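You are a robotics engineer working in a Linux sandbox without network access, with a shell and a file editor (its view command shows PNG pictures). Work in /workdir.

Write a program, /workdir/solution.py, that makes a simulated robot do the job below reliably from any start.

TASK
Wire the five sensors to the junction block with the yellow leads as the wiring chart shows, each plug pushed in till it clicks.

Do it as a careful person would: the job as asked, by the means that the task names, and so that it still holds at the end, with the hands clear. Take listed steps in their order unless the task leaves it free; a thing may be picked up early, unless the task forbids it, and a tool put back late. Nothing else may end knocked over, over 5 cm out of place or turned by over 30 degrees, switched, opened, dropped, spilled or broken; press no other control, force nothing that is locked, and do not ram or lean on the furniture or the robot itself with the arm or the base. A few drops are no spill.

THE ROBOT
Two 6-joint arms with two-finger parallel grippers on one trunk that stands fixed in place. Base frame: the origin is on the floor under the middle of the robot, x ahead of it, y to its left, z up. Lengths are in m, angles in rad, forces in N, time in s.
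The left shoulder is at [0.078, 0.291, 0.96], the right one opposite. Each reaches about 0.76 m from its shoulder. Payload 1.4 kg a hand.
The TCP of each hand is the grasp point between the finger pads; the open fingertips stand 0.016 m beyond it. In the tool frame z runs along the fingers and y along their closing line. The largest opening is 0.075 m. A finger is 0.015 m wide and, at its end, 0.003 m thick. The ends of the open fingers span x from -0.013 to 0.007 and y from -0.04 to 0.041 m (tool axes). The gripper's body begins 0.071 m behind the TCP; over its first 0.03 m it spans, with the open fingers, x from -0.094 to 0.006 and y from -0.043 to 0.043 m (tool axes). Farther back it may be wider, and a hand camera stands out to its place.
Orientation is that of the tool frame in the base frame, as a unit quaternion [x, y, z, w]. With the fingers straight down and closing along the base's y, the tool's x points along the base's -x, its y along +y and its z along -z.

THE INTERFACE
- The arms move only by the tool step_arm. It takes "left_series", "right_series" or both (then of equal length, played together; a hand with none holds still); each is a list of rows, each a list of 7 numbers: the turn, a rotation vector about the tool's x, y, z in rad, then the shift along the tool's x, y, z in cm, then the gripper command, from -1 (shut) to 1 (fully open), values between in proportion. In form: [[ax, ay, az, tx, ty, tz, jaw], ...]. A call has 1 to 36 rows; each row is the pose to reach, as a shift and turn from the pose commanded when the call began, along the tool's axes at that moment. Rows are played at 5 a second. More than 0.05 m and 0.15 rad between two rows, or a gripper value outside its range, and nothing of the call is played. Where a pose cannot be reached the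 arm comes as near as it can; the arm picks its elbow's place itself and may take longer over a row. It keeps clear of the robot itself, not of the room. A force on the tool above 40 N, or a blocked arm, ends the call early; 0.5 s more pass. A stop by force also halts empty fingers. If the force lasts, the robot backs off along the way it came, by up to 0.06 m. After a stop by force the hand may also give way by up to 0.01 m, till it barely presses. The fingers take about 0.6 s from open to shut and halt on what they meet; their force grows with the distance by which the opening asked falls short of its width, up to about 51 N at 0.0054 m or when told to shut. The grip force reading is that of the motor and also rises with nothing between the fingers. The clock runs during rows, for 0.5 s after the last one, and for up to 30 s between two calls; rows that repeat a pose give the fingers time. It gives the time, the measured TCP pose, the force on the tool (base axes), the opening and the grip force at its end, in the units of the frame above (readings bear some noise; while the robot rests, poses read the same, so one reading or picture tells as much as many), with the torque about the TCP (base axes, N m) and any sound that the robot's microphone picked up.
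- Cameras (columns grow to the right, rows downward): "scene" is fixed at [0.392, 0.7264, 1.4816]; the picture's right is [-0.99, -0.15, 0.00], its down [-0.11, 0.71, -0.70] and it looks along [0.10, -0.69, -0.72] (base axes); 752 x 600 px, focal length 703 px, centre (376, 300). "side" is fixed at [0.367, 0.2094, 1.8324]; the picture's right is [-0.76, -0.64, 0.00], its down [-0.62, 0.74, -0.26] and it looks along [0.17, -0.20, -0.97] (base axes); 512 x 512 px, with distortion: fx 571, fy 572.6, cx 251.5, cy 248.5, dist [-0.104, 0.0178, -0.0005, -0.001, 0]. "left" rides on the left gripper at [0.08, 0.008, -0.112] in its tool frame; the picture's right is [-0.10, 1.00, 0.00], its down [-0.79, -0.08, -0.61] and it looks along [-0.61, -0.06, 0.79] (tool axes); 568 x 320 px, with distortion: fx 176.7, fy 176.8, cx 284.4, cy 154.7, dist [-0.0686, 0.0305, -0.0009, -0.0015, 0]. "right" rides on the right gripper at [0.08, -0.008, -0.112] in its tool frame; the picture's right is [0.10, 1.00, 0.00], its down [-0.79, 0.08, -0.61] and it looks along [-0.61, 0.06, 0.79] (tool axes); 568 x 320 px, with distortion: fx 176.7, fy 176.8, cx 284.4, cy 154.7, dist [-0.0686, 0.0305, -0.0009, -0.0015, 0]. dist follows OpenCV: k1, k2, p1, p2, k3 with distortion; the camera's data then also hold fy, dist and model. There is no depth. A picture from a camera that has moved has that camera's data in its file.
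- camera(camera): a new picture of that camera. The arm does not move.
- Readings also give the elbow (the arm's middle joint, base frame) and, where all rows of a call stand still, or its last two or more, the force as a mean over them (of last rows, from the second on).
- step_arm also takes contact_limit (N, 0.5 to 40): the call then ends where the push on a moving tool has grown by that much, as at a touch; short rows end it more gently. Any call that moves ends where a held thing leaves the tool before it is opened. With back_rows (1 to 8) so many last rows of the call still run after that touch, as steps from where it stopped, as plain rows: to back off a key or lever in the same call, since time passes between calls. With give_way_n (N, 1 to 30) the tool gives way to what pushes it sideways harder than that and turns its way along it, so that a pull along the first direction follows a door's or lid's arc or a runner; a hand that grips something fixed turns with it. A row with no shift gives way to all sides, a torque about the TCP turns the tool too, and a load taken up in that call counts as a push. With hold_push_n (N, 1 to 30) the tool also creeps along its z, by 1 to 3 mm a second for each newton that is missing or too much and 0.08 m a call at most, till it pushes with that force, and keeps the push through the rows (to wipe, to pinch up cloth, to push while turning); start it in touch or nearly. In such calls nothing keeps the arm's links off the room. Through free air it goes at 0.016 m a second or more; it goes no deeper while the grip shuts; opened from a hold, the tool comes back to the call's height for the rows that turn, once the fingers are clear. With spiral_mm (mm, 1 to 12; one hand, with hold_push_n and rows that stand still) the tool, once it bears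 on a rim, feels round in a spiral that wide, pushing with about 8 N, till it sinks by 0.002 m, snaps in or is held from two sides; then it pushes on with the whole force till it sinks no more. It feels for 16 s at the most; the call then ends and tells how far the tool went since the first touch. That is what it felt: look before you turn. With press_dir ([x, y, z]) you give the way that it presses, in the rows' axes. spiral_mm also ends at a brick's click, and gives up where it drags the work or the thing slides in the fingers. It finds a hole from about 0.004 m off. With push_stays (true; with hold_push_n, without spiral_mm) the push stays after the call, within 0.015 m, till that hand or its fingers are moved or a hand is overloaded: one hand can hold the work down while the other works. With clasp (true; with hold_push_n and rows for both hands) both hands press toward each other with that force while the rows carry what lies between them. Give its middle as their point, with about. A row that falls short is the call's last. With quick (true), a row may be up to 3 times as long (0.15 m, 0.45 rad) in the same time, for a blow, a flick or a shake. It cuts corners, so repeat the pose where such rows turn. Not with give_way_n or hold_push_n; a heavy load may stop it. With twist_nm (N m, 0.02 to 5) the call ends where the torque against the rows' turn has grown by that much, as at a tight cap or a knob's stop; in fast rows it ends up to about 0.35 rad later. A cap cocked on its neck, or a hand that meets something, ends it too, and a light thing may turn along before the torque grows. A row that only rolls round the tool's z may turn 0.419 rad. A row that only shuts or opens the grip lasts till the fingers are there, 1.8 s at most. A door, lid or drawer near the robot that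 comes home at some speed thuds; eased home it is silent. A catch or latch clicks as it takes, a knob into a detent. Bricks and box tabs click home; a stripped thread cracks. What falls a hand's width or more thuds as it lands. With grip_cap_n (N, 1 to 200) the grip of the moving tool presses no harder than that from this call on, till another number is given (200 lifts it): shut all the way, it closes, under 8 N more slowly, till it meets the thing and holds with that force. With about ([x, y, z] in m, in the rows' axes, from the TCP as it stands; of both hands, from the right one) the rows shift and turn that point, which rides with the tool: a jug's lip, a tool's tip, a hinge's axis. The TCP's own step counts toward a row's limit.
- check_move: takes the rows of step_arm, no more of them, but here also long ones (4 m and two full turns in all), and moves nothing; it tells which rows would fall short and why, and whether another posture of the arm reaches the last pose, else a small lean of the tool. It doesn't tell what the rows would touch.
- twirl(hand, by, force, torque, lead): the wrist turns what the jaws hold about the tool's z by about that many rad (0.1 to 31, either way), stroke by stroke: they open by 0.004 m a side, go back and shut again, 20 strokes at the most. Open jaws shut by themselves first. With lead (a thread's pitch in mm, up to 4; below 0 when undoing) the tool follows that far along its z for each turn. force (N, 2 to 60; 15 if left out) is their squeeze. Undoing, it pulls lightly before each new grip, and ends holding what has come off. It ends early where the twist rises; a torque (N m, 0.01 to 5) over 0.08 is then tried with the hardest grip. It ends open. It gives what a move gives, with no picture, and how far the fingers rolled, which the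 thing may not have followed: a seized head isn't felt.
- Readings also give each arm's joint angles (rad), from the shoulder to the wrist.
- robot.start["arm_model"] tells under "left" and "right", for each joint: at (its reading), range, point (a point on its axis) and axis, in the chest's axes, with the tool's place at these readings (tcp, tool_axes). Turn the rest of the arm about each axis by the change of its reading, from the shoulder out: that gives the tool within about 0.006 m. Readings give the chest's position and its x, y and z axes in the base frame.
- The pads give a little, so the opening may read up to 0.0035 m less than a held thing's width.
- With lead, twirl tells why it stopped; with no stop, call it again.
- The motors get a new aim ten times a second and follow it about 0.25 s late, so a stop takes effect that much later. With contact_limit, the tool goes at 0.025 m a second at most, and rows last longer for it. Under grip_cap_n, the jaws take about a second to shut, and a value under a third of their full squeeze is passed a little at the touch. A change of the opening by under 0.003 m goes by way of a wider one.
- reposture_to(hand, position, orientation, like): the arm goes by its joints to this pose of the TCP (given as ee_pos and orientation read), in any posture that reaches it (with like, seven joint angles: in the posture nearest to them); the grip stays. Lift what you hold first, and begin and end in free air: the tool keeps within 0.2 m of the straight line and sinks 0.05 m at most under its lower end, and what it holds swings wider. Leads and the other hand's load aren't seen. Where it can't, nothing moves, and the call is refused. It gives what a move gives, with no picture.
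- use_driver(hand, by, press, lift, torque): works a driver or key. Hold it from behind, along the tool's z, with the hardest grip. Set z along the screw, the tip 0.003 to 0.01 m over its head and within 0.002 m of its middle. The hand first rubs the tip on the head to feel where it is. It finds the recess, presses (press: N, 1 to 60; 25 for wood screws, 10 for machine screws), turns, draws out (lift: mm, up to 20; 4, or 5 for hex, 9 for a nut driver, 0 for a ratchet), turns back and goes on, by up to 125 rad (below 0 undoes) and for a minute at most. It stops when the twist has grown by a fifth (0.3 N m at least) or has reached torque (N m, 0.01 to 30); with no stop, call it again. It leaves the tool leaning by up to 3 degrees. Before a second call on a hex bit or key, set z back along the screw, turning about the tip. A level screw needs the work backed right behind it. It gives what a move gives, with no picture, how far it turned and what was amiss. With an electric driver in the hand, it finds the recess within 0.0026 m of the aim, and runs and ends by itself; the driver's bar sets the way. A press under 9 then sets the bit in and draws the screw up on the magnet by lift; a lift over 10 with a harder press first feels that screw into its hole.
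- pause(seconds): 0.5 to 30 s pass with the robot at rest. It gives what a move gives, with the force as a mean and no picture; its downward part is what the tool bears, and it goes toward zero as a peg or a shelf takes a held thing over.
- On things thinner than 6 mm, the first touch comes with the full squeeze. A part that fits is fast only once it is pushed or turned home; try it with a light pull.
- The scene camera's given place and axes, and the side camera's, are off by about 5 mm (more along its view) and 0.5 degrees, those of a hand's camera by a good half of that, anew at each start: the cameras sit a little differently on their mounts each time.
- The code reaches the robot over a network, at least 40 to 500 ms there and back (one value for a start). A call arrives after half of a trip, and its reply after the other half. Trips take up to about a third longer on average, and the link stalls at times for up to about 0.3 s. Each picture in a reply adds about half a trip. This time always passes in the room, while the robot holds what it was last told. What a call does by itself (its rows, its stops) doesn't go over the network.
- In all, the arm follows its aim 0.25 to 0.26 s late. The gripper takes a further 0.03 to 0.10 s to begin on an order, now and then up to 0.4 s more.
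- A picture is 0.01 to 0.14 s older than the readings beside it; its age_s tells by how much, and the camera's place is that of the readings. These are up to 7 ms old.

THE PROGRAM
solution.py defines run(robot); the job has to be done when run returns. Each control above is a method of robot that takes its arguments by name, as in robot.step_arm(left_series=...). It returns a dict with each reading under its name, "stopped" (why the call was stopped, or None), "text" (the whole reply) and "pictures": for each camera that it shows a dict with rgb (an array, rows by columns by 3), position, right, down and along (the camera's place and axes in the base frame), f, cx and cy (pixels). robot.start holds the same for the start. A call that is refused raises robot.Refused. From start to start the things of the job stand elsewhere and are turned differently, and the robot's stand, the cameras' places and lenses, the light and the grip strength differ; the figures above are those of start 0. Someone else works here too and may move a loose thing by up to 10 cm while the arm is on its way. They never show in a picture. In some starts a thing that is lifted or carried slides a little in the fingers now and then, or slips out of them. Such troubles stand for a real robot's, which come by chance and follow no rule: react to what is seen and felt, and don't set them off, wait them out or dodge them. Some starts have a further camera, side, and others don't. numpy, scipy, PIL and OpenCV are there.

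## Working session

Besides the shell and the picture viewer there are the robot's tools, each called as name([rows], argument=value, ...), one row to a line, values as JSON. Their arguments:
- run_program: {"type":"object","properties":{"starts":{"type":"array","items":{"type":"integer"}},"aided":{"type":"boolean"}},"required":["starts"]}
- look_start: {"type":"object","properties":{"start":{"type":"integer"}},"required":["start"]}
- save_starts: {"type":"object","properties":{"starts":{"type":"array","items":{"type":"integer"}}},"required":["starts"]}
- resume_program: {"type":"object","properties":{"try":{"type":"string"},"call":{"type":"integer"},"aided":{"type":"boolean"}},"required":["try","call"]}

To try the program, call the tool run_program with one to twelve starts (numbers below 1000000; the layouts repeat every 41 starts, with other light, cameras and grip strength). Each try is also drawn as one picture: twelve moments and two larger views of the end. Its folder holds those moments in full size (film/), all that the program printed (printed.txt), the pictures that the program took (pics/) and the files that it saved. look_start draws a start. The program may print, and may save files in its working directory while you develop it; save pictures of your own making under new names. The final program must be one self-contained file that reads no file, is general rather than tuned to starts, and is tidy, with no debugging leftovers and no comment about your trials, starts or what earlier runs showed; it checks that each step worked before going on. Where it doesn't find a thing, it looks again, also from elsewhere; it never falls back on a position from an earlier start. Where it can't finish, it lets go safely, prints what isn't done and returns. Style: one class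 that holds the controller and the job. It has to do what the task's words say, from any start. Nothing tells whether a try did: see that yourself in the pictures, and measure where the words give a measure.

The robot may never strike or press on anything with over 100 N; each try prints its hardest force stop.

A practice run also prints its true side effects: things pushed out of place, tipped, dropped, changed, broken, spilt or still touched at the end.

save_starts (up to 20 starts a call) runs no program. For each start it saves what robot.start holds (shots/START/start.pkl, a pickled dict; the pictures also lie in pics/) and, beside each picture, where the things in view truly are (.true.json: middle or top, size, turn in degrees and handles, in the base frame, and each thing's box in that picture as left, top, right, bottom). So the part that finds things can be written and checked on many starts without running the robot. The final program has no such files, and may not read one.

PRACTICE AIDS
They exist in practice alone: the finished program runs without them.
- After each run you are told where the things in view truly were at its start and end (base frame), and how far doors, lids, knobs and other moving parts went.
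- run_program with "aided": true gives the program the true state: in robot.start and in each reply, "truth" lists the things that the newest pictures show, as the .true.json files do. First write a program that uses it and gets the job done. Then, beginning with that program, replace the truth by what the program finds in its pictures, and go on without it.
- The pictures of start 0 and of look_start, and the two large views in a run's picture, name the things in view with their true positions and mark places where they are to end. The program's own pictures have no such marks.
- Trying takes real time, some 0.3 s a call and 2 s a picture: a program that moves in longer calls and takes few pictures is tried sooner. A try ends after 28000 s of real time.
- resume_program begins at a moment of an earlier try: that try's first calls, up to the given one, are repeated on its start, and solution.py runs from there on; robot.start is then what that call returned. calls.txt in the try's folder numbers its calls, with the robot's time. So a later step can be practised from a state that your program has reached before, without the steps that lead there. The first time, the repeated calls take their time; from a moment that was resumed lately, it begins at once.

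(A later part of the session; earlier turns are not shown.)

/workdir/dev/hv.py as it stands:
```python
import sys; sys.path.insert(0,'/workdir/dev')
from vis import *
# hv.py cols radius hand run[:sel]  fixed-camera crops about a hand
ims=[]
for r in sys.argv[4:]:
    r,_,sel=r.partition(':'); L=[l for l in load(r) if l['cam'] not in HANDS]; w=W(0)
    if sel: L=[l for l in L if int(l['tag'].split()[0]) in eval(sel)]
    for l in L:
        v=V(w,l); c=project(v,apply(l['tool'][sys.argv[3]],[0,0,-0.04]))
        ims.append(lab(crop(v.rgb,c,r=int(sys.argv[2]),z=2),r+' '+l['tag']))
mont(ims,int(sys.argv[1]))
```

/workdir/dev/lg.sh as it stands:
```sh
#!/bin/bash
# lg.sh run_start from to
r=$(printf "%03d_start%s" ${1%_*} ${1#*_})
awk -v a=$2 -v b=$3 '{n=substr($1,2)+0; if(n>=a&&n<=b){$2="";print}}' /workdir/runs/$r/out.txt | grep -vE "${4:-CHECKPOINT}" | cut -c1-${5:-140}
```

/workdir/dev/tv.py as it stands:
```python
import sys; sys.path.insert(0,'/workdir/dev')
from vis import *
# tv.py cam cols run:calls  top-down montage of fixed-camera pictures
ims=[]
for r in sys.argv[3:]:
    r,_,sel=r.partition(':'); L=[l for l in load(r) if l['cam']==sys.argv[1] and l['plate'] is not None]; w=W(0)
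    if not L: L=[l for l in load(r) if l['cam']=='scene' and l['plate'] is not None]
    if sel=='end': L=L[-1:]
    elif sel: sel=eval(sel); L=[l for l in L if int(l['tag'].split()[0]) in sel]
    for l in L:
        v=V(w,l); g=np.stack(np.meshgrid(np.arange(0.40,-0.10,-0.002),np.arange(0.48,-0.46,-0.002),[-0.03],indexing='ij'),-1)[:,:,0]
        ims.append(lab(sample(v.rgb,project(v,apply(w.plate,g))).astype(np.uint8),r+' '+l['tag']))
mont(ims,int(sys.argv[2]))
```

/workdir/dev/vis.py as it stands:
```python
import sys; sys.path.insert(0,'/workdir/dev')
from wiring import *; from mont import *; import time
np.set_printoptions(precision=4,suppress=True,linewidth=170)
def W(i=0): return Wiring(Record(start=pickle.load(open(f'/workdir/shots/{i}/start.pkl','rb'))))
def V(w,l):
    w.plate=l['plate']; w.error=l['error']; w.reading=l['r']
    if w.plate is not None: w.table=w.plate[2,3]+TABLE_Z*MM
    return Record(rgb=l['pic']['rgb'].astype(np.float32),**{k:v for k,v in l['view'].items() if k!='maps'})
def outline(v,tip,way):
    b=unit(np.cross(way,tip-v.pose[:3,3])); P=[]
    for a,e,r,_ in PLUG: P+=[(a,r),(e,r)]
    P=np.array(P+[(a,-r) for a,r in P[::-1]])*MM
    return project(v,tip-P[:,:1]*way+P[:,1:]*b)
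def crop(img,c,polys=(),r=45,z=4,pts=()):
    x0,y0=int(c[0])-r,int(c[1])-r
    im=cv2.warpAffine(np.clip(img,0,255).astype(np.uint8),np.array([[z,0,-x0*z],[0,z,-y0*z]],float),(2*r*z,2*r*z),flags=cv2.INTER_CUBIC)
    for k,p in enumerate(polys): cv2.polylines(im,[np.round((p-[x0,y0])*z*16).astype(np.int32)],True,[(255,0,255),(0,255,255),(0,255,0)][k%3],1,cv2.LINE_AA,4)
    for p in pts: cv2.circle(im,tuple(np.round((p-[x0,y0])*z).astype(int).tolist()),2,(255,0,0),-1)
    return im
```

View /workdir/runs/052_start23/film.png

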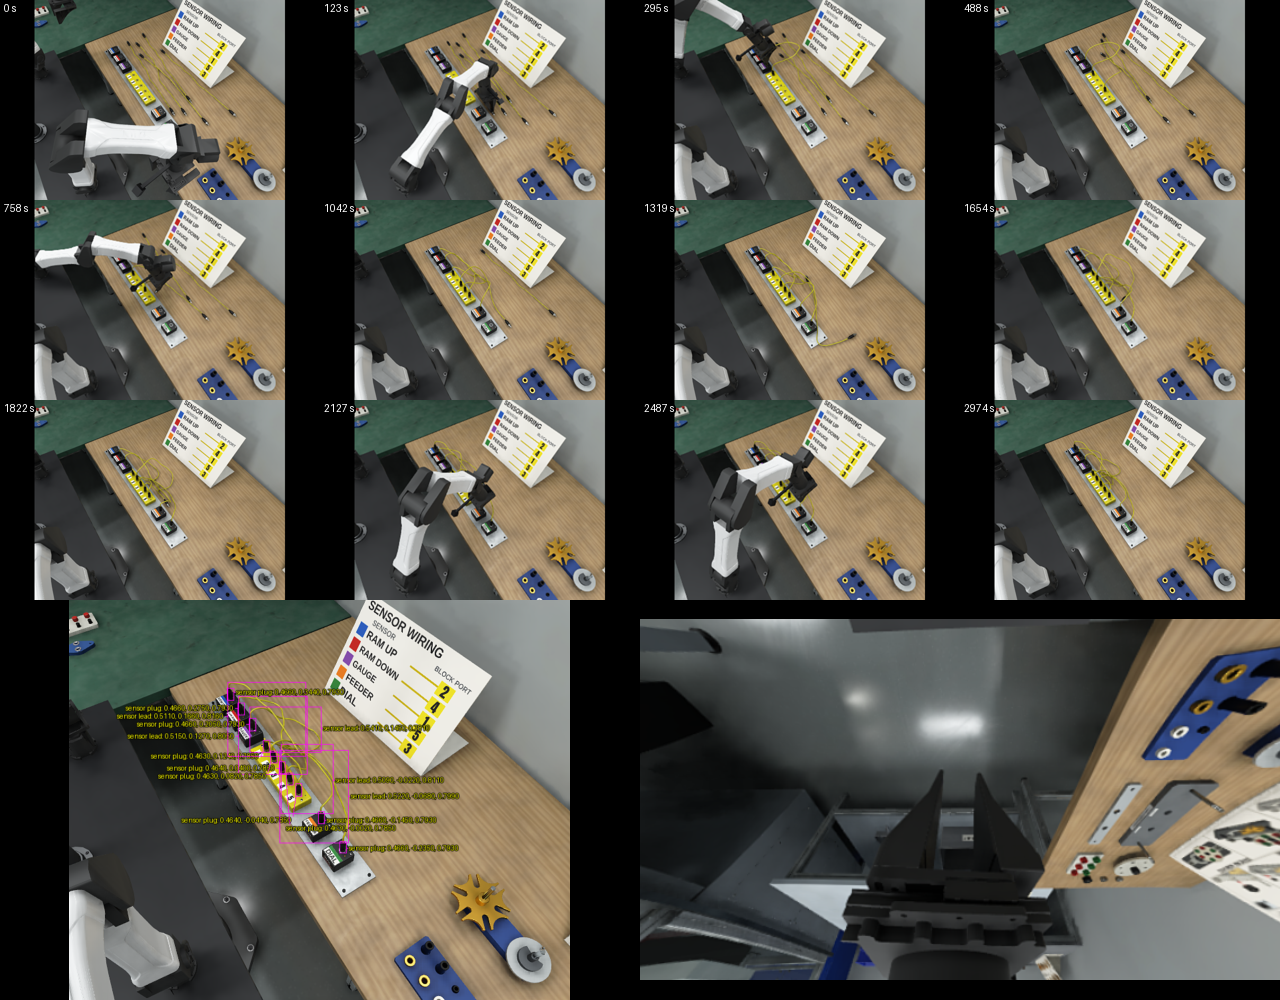

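```bash
cd /workdir; dev/lg.sh 52_19 26 482 'CHECKP|lifted|pick fit|landed|gentle|out of reach|look' 150 | sed 's/; the commanded.*//' | awk '/peel/{k++; if(k%5!=1) next} {print}' | head -90; python dev/tv.py scene 3 '52_19:range(26,482)' 52_19:end
```

```text
[26  chart [ 0.2694 0.0206 -0.0379] 0.6149 [6.8577 8.4784] [4 3 2 1 0] [2 4 0 3 1]
[28  survey 2 sure 5s
[28  FREE [ 0.3269 0.3496 -0.0255] [0.1524 0.9883 0. ] left ((0.0), 0, (-0.26), (0.39))
[37  pushed [ 1.3 -1. 1.7] [ 0.1 -0.2 -0.1]
[39  shut 0.0128 56.0 [ 1.2 -1.3 1. ] [ 0.2 -0.3 -0.2]
[40  plan pull [ 0. 0. -0.6 0.077 0.0655]
[40  draw [-0.9214 0.3887 0. ] 0.1291
[44  follow [-24. -4. 170.] 0.67
[49  peel 2 1.3278 0.0012 [-0.4 1.9 3.1] [ 2.4 -0.3 -0.3] 0.0128 [0.0163 0.0182]
[59  peel 7.9976 6.9275 0.0093 [ 1.9 -1.4 0.1] [ 6.7 -2.9 -4.2] 0.0128 [0.0644 0.0729]
[69  peel 12.8605 11.2417 0.0197 [ 1.2 -2.3 -0.8] [ 8.9 -3.9 -6.5] 0.0128 [0.1021 0.1172]
[79  peel 12.7058 9.9568 0.0398 [ 1.2 -2.5 -1.8] [ 6.7 -3.6 -5. ] 0.0128 [0.0977 0.1158]
[89  peel 12.2453 9.6396 0.0578 [ 0.3 -4.5 -3.4] [ 4.8 -2.7 -4.1] 0.0128 [0.0907 0.1116]
[99  peel 10.9889 9.2372 0.0754 [ 1. -5.5 -2.8] [ 8. -3.1 -5.3] 0.0128 [0.0779 0.1002]
[109  peel 12.5495 11.4971 0.0882 [-0.6 -4. -5.1] [ 6.7 -3.1 -6.6] 0.0125 [0.0857 0.1144]
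[119  peel 9.1911 2.2983 0.1188 [ 17.6 -30. -13. ] [ 3.6 0.7 -2.1] 0.0125 [0.0589 0.0838]
[129  peel 6.4461 5.3959 0.1297 [ 9.2 -20.1 -11.8] [ 5.4 -1.1 -3.7] 0.0125 [0.0416 0.0588]
[139  peel 8.1794 6.1303 0.1442 [ 9.7 -20.7 -11.2] [ 4.7 -2.1 -3.7] 0.0125 [0.0541 0.0746]
[149  peel 8.1935 4.3136 0.1625 [ 7.7 -21.2 -11.9] [ 3.1 -2.9 -1. ] 0.0125 [0.0557 0.0747]
[159  peel 5.8238 4.2563 0.178 [ 7.2 -16.8 -8.4] [ 4.9 0.1 -2.3] 0.0125 [0.041 0.0531]
[168  freed False [ 0.0277 0.3814 -0.0255] [ 0.0277 0.3814 -0.016 ]
[176  survey 2 sure 4s
[178  follow [ 13. 85. 539.] 0.69
[178  FREE [ 0.0123 0.3808 -0.0255] [-0.8324 0.5542 0. ] left ((0.0), 0, (0.0), (0.0))
[186  shut 0.0125 33.8 [-0.6 -0.6 0.7] [0.1 0.1 0.4]
[187  plan pull [ 0. 0. -0.6 0.1765 0.0273]
[187  draw [-0.503 0.8643 0. ] 0.1923
[191  follow [ 12. 86. 540.] 0.69
[194  follow [ 12. 86. 540.] 0.69
[197  follow [ 9. 92. 531.] 0.69
[200  follow [ -0. 108. 506.] 0.7
[207  peel 3.2244 1.9182 0.0065 [ 5.1 -3.3 0.9] [-0.6 -3.5 -0.9] 0.0125 [0.0308 0.0294]
[217  peel 4.3979 2.5511 0.036 [ 8.2 -8.1 -4.2] [-1.2 -3.9 -0.7] 0.0125 [0.0413 0.0402]
[227  peel 4.6586 2.5692 0.0683 [ 9. -9.4 -5. ] [-0.5 -4.4 -1.1] 0.0125 [0.0426 0.0425]
[237  peel 4.3252 2.4028 0.1022 [ 9.7 -10.4 -6.1] [-1.1 -3.8 -1.1] 0.0125 [0.0381 0.0395]
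[247  peel 4.3383 3.4599 0.1327 [ 9.5 -10.5 -6. ] [ 0.1 -4. -1.2] 0.0125 [0.0368 0.0396]
[261  peel 10.6658 6.131 0.1567 [ 30.7 -30.9 -14.2] [-0.8 -3.6 -1.4] 0.0125 [0. 0.0974]
[276  peel 13.467 13.4631 0.1657 [ 40.4 -39.6 -19.9] [-0.1 -0.3 -0.1] 0.0125 [0. 0.123]
[291  peel 16 15.5162 0.173 [ 49.7 -45. -20.8] [1.8 1.7 0.7] 0.0125 [0. 0.13]
[306  peel 16 16.0 0.1724 [ 52.6 -50.5 -20.4] [ 0.2 -1.6 -0.2] 0.0125 [0. 0.13]
[321  peel 16 16.0 0.1705 [ 54.5 -53.1 -20.9] [ 2. 2.2 -0.2] 0.0125 [0. 0.13]
[336  peel 16 15.8375 0.1719 [ 55.7 -53.7 -20.8] [ 1.3 1.1 -0.1] 0.0125 [0. 0.13]
[351  peel 16 15.5065 0.1743 [ 58.2 -54.3 -20.3] [ 0.8 -0.3 -1.2] 0.0125 [0. 0.13]
[360  freed False [-0.0304 0.6422 -0.0255] [-0.0304 0.6422 -0.016 ]
[368  survey 2 UNSURE 156,243:m0.56l2 single 3s
[378  survey 6 UNSURE 157,244:m0.58l2 single 8s
[380  follow [-63. 293. 692.] 0.54
[380  FREE [ 0.157 0.2443 -0.0255] [ 0.1396 -0.9902 0. ] left ((0.0), 0, (0.0), (0.0))
[390  shut 0.0131 51.6 [-1.9 0.5 -1.5] [-0.1 0.4 0. ]
[391  plan pull [ 0.4 0. -0.3 1.068 0.0103]
[391  draw [-0.503 0.8643 0. ] 0.2485
[396  follow [-65. 322. 540.] 0.68
[396  freed False [-0.0436 0.6889 -0.0255] [-0.0436 0.6889 -0.016 ]
[404  survey 2 UNSURE 210,-511:m0.30l10 single FALSE 210,-511 3s
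[414  survey 6 UNSURE 27,-526:m0.40l10 single FALSE 27,-526 9s
[416  follow [-65. 322. 538.] 0.68
[416  FREE [ 0.1206 0.3801 -0.0255] [-0.1251 0.9921 0. ] left ((0.0), 0, (0.0), (0.0))
[425  shut 0.0125 31.9 [-2. 0.7 -0.5] [-0.1 0.5 0.2]
[426  plan pull [0. 0. 0. 1.0361 0.0131]
[426  draw [-0.503 0.8643 0. ] 0.1481
[430  follow [-65. 322. 539.] 0.68
[433  follow [-65. 322. 539.] 0.68
[436  follow [-65. 322. 539.] 0.68
[439  follow [-65. 322. 539.] 0.68
[439  freed True [ 0.0022 0.702 -0.0255] [ 0.085 0.42 -0.016]
[448  survey 2 UNSURE 141,543:m0.31l6 single FALSE 141,543 3s
[458  survey 6 UNSURE 74,430:m0.68l4 single 27,-526:m0.39l10 FALSE 27,-526 8s
[460  follow [-65. 322. 539.] 0.68
[469  follow [-56. 325. 525.] 0.68
[471  survey 2 UNSURE 99,543:m0.31l7 single FALSE 99,543 4s
[481  survey 6 UNSURE 74,430:m0.69l3 single 26,-527:m0.39l10 FALSE 26,-527 7s
[481  PLUG 0 [ 0.0799 -0.2754 -0.0255] [-0.0081 -1. 0. ] ('right', (0.0), 0.35, (0.0))
```

View /workdir/tmp/m.png

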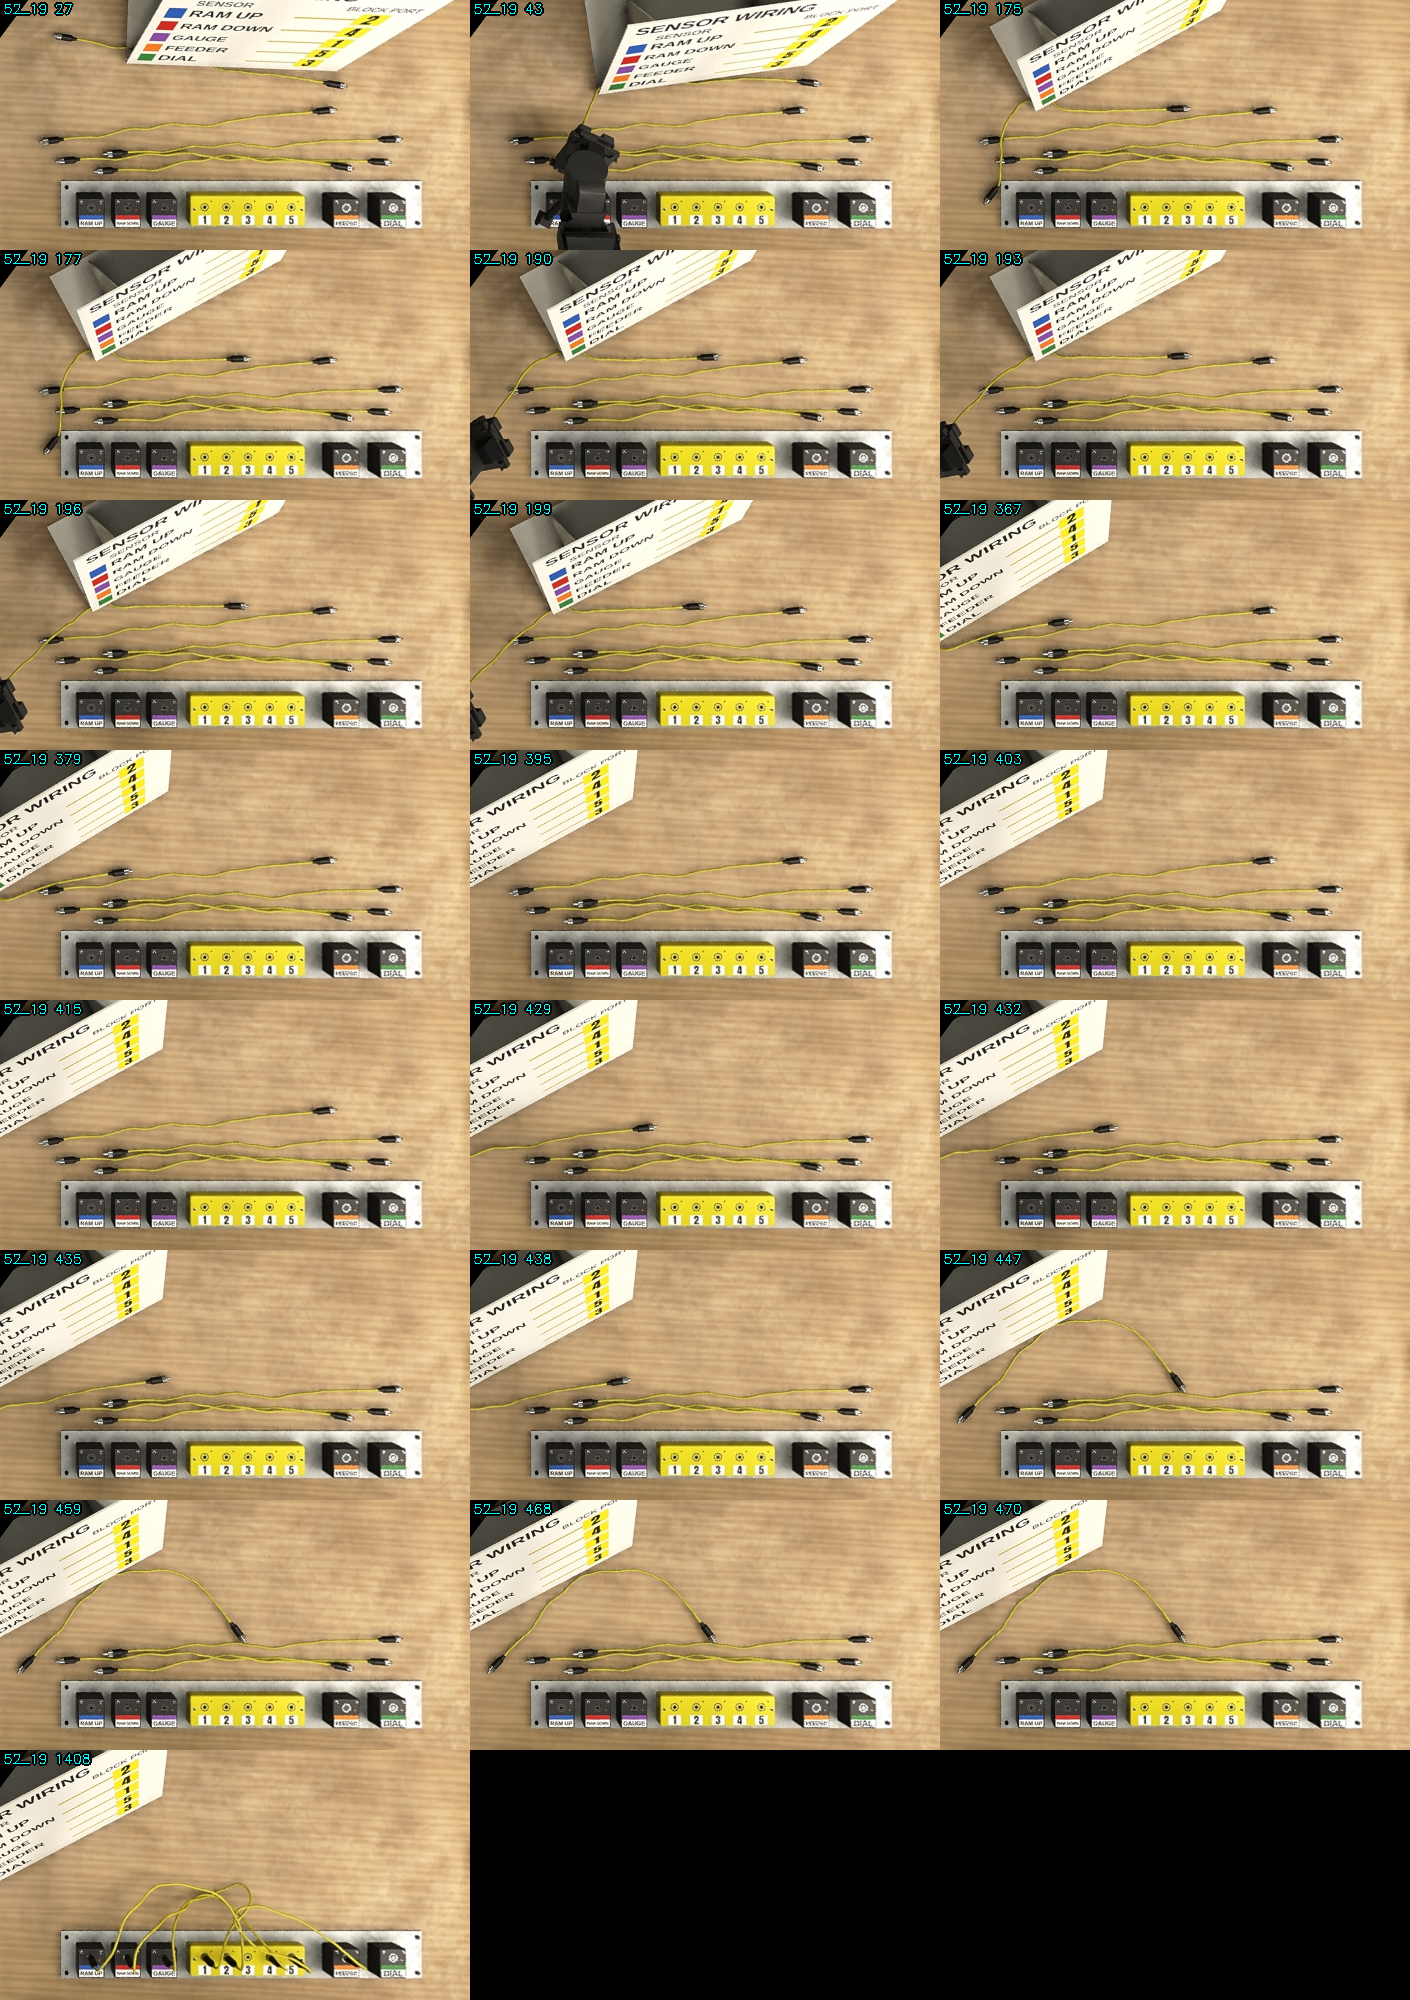

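```bash
cd /workdir; python dev/t37.py 52 | tail -8; python dev/t37.py 37 50 | head -12; grep -h -c 'snap' runs/052_start*/out.txt | tr '\n' ' '; echo; for r in 050_start19 050_start15 050_start86 049_start* 048_start*; do for d in runs/$r; do echo == $d; grep -E 'FREE|draw|follow|peel' $d/out.txt | awk '/FREE/{printf "\nF "} /draw/{printf "%s ",substr($0,index($0,"draw")+5)} /follow/{f=substr($0,index($0,"follow")+7); if(!p) g=f} /peel/{p=1; k++; if(k%3==1) printf "%.0f@%.0f ",$5,1000*$6} END{print " first",g,"last",f}'; done; done 2>/dev/null
```

```text
clear [0..1) 1/47 p3.6; [1..2) 2/26 p3.8;
sock [0..1) 1/9 p3.1; [1..2) 0/8 p3.1; [2..3) 0/5 p3.7; [3..4) 0/8 p3.4; [4..5) 0/6 p3.5; [5..6) 2/9 p3.9; [6..7) 0/8 p4.2; [7..8) 0/9 p4.3; [8..9) 0/6 p3.4; [9..10) 0/5 p3.8;
ang [66..69) 0/2 p3.5; [69..72) 2/21 p3.5; [72..75) 1/30 p3.9; [75..78) 0/11 p3.3; [78..82) 0/5 p3.7; [82..100) 0/4 p4.2;
grip [0..35) 0/52 p3.7; [35..40) 0/7 p3.8; [40..45) 0/1 p3.2; [45..50) 0/1 p2.6; [50..60) 3/12 p3.4;
lean [-1..-0.2) 0/2 p3.5; [-0.2..-0.1) 0/2 p3.5; [-0.1..0.1) 2/59 p3.8; [0.1..0.2) 0/6 p3.3; [0.2..1) 1/4 p2.9;
052_17 67 s 0 tilt 0.35 lean 0.26 o 13.8 13.0 z0 12.5 len 32.1 ang 69 plan 0.18 2.0 [18.3, 13.2]
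052_17 425 s 5 tilt 0.35 lean 0.0 o 13.2 12.4 z0 10.4 len 31.0 ang 70 plan 0.28 2.0 [21.5, 16.9]
052_17 467 s 5 tilt 0.35 lean 0.0 o 14.0 13.2 z0 10.6 len 30.9 ang 74 plan 0.28 3.8 [7.2, 5.6]
plan [0..0.2) 3/33 p3.9; [0.2..0.3) 7/49 p4.2; [0.3..0.4) 9/143 p3.8; [0.4..0.5) 0/13 p3.7; [0.5..1) 0/8 p2.8;
z0 [9..10) 2/6 p4.3; [10..11) 14/186 p3.9; [11..12) 2/36 p3.7; [12..20) 1/18 p3.4;
len [20..30) 0/4 p4.1; [30..32) 3/29 p4.3; [32..33) 6/63 p4.0; [33..34) 6/80 p3.8; [34..35) 1/37 p3.6; [35..36) 2/24 p3.6; [36..38) 1/9 p3.3;
open [0..0.0121) 0/11 p3.5; [0.0121..0.0123) 6/61 p3.8; [0.0123..0.0125) 3/59 p3.9; [0.0125..0.0127) 5/82 p4.0; [0.0127..0.0129) 1/15 p3.7; [0.0129..0.0131) 0/9 p3.7; [0.0131..0.015) 4/9 p3.4;
gentle [0..0.0131) 5/106 p3.7; [0.0131..0.01335) 8/88 p4.2; [0.01335..0.0137) 1/29 p3.5; [0.0137..0.014) 2/15 p3.3; [0.014..0.02) 3/8 p4.2;
tilt [0..0.2) 3/21 p3.9; [0.2..0.3) 3/34 p4.0; [0.3..0.4) 13/191 p3.8;
clear [0..1) 11/190 p3.8; [1..2) 8/56 p4.0;
sock [0..1) 2/24 p3.3; [1..2) 0/22 p3.5; [2..3) 0/22 p3.6; [3..4) 1/23 p3.6; [4..5) 0/25 p3.6; [5..6) 1/21 p4.0; [6..7) 3/26 p4.6; [7..8) 0/22 p3.3; [8..9) 1/25 p4.2; [9..10) 11/36 p4.2;
ang [0..66) 1/6 p4.2; [66..69) 1/9 p5.0; [69..72) 4/88 p3.8; [72..75) 3/70 p3.7; [75..78) 5/22 p3.8; [78..82) 1/28 p4.2; [82..100) 4/23 p3.6;
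grip [0..35) 5/80 p3.9; [35..40) 3/45 p4.2; [40..45) 1/8 p3.4; [45..50) 2/19 p3.5; [50..60) 7/93 p3.7;
lean [-1..-0.2) 1/13 p3.6; [-0.2..-0.1) 0/14 p3.5; [-0.1..0.1) 16/188 p3.9; [0.1..0.2) 2/17 p3.7; [0.2..1) 0/14 p3.3;
037_14 615 s 6 tilt 0.35 lean 0.13 o 13.2 12.5 z0 11.6 len 32.6 ang 74 plan 0.38 5.6 [4.6, 3.4]
5 8 10 10 10 10 4 10 
== runs/050_start19

F [-0.9213  0.3887  0.    ] 0.1298 1@1 5@5 7@12 10@17 11@26 11@35 11@45 13@52 14@59 14@68 
F [-0.8893  0.4573  0.    ] 0.1606 2@5 2@19 4@31 5@41 7@50 8@62 9@73 10@84 1@112  first [-23.   2. 156.] 0.64 last [ 35. -38. 162.] 0.7
== runs/050_start15

F 
F [-0.9185  0.3955  0.    ] 0.1429 2@-0 6@3 9@10 11@14 11@16 11@18 11@20 11@21 11@26 11@27 
F [-0.9185  0.3955  0.    ] 0.1854  first [-16.   3.  52.] 0.74 last [  8. -15.  36.] 0.73
== runs/050_start86

F 
F 
F 
F [-0.9183 -0.3959  0.    ] 0.1044 2@-0 6@3 10@6 11@14 10@23 10@33 11@42 14@46 1@74  first [-14.   1. -74.] 0.67 last [  9.   3. -70.] 0.69
== runs/049_start127

F 
F 
F [-0.6981 -0.716   0.    ] 0.1002 False 
F [-0.919  -0.3943  0.    ] 0.0971 True 1@0 6@2 10@4 12@7 15@10 13@16 12@23 11@30 12@34 14@38 
F [-0.919  -0.3943  0.    ] 0.1416 True  first [-21.  -8. -81.] 0.75 last [  6.   6. -47.] 0.77
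== runs/049_start138

F [-0.6982  0.7159  0.    ] 0.1514 False 
F [-0.919   0.3943  0.    ] 0.1098 True  first [  4.  -1. -21.] 0.58 last [  4.  -1. -21.] 0.58
== runs/049_start15

F 
F 
F 
F 
F  first [ 1.  2. -5.] 0.75 last [ 1.  2. -5.] 0.75
== runs/049_start4

F [-0.6973 -0.7168  0.    ] 0.0989 False 
F [-0.6973 -0.7168  0.    ] 0.1005 False 
F [-0.6973 -0.7168  0.    ] 0.0973 False 
F [-0.9185 -0.3954  0.    ] 0.0965 True 1@1 6@2 9@5 9@10 9@16 7@23 8@27 1@39 2@44 1@50 
F [-0.9185 -0.3954  0.    ] 0.1349 True  first [ -23.   -5. -113.] 0.52 last [  8. -16. -21.] 0.78
== runs/049_start45

F [-0.695 -0.719  0.   ] 0.1039 False 
F [-0.9172 -0.3984  0.    ] 0.0957 True 2@0 6@2 10@4 13@7 15@10 14@15 13@22 14@28 15@33 15@36 
F [-0.9172 -0.3984  0.    ] 0.17 True  first [ -6. -11. -33.] 0.77 last [24. 23.  9.] 0.78
== runs/049_start56

F [-0.6991  0.7151  0.    ] 0.1516 False 
F [-0.9195  0.3931  0.    ] 0.1463 True 1@2 5@7 6@20 0@48 0@62  first [-17.  -0.  69.] 0.75 last [ 0.  8. -2.] 0.78
== runs/048_start6
 first  last 
```

```bash
cd /workdir; dev/lg.sh 52_24 224 373 'CHECKP|lifted|pick fit|landed|gentle|look' 190 | sed 's/; the commanded.*//; s/(yaw.*cost=([0-9.]*))//'; python dev/hv.py 5 110 left '52_24:range(224,340)' '50_15:range(600,660)'; for r in 37 50 52; do python dev/sm.py $r | grep -A1 -E '^[0-9]+ D-' | grep -v '52[5-8]' | cut -c1-70 | grep -v '^--'; done | head -50
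```

```text
[224  survey 5 sure 31,225:m0.37l6 FALSE 31,225 margin 13 3s
[224  DRAG [ 0.0305 0.2245 -0.0195] left  [ 0.0569 0.1514 -0.03 ] [ 0.1682 0.1395 -0.0154]
[234  cable 0.0037
[235  CLEAR 1.4
[244  SHED -1.2 [0.0833 0.1474 0.1394] [-14.1 1.9 -9. ] [-0.04, -0.06, 0.0]
[259  SHED 1.2 [0.1608 0.049 0.1325] [-5.4 2.7 -7.7] [-0.16, -0.31, 0.0]
[282  SHED -1.2 [0.1091 0.1641 0.1777] [-4. 1.8 -6.1] [0.06, -0.16, -0.05]
[298  SHED 1.2 [0.1581 0.0358 0.1374] [-7. 2.1 -5.2] [-0.14, -0.13, 0.07]
[319  SHED -1.2 [0.1015 0.1269 0.1966] [-5.4 3.1 -6. ] [-0.01, -0.11, -0.09]
[325  CLEAR 0.2
[339  survey 1 sure margin 19 1s
[339  PLUG 6 [ 0.0959 0.1587 -0.0255] [-0.9999 -0.0148 0. ] ('left', (0.25), 0.12, (0.26))
[348  pushed [-2.8 -1.3 1. ] [ 0.1 0.8 -0. ]
[350  shut 0.0127 34.9 [-1.7 -0.1 -0.5] [ 0.5 0.7 -0.1]
[352  seen est [32.2 -0.3 15.3] 84 0.05 tilt 91 err [ 0.8 -3. 0.7] tilt 90 at [ 91. 151. 0.]
[352  pivot plan (5, 0, 0.38)
[352  ASIDE [ 0.085 0.38 -0.0255] 0.0127
[352  CLEAR 1.0
[368  >> step_arm heard: pop
[373  FAINT 7 0.18365045
[373  UNSEATED 7
[373  survey 1 sure margin 15 margin 20 1s
[373  PLUG 6 [ 0.0816 0.3667 -0.0255] [-0.5323 0.8465 0. ] ('left', (0.0), 0.35, (0.0))
510 D- -132,-359
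574 D- -141,-367
589 P2r -141,-365 high o7.0
663 D- -141,-367
678 P2r -141,-366
739 D- -141,-367
754 P2r -141,-368 high o6.8
824 D- -141,-366
839 P2r -141,-366
574 D- 124,-172
590 S- 124,-171 o12.3
531 D- 211,-44
547 P1l 216,-42
616 D- 274,-67
622 D- 274,-67
636 D- 276,-68
652 D- 276,-68
668 D- 276,-68
684 D- 276,-68
700 D- 276,-68
716 D- 276,-68
732 D- 276,-68
748 D- 276,-68
764 D- 276,-68
780 D- 276,-68
796 D- 269,-65
812 D- 269,-72
828 S- 269,-65
842 D- 316,-74
856 D- 316,-73
874 P1l 147,73
892 D- 268,-10
906 D- 295,-22
920 D- 305,-29
934 D- 305,-28 [951 2240s
== /037_start5
164 D- 43,-244
179 S- 41,-255 o12.9 c
730 D- 178,188 c
760 S- 132,256 o12.6 c c
193 D- 30,25 c
209 D- 30,25 c
242 P3r 121,-276 o12.4 LEFT v11.8
318 D- 48,18 high
343 P4l 224,302 o12.0 v-2.4 p OK
615 D- 50,-41 high c c
660 P2l 245,114 o12.4 v-4.4 p OK
1000 D- 67,97
1016 P0l 67,97 o13.2 LEFT v1.5
1175 D- 40,74 c c
```

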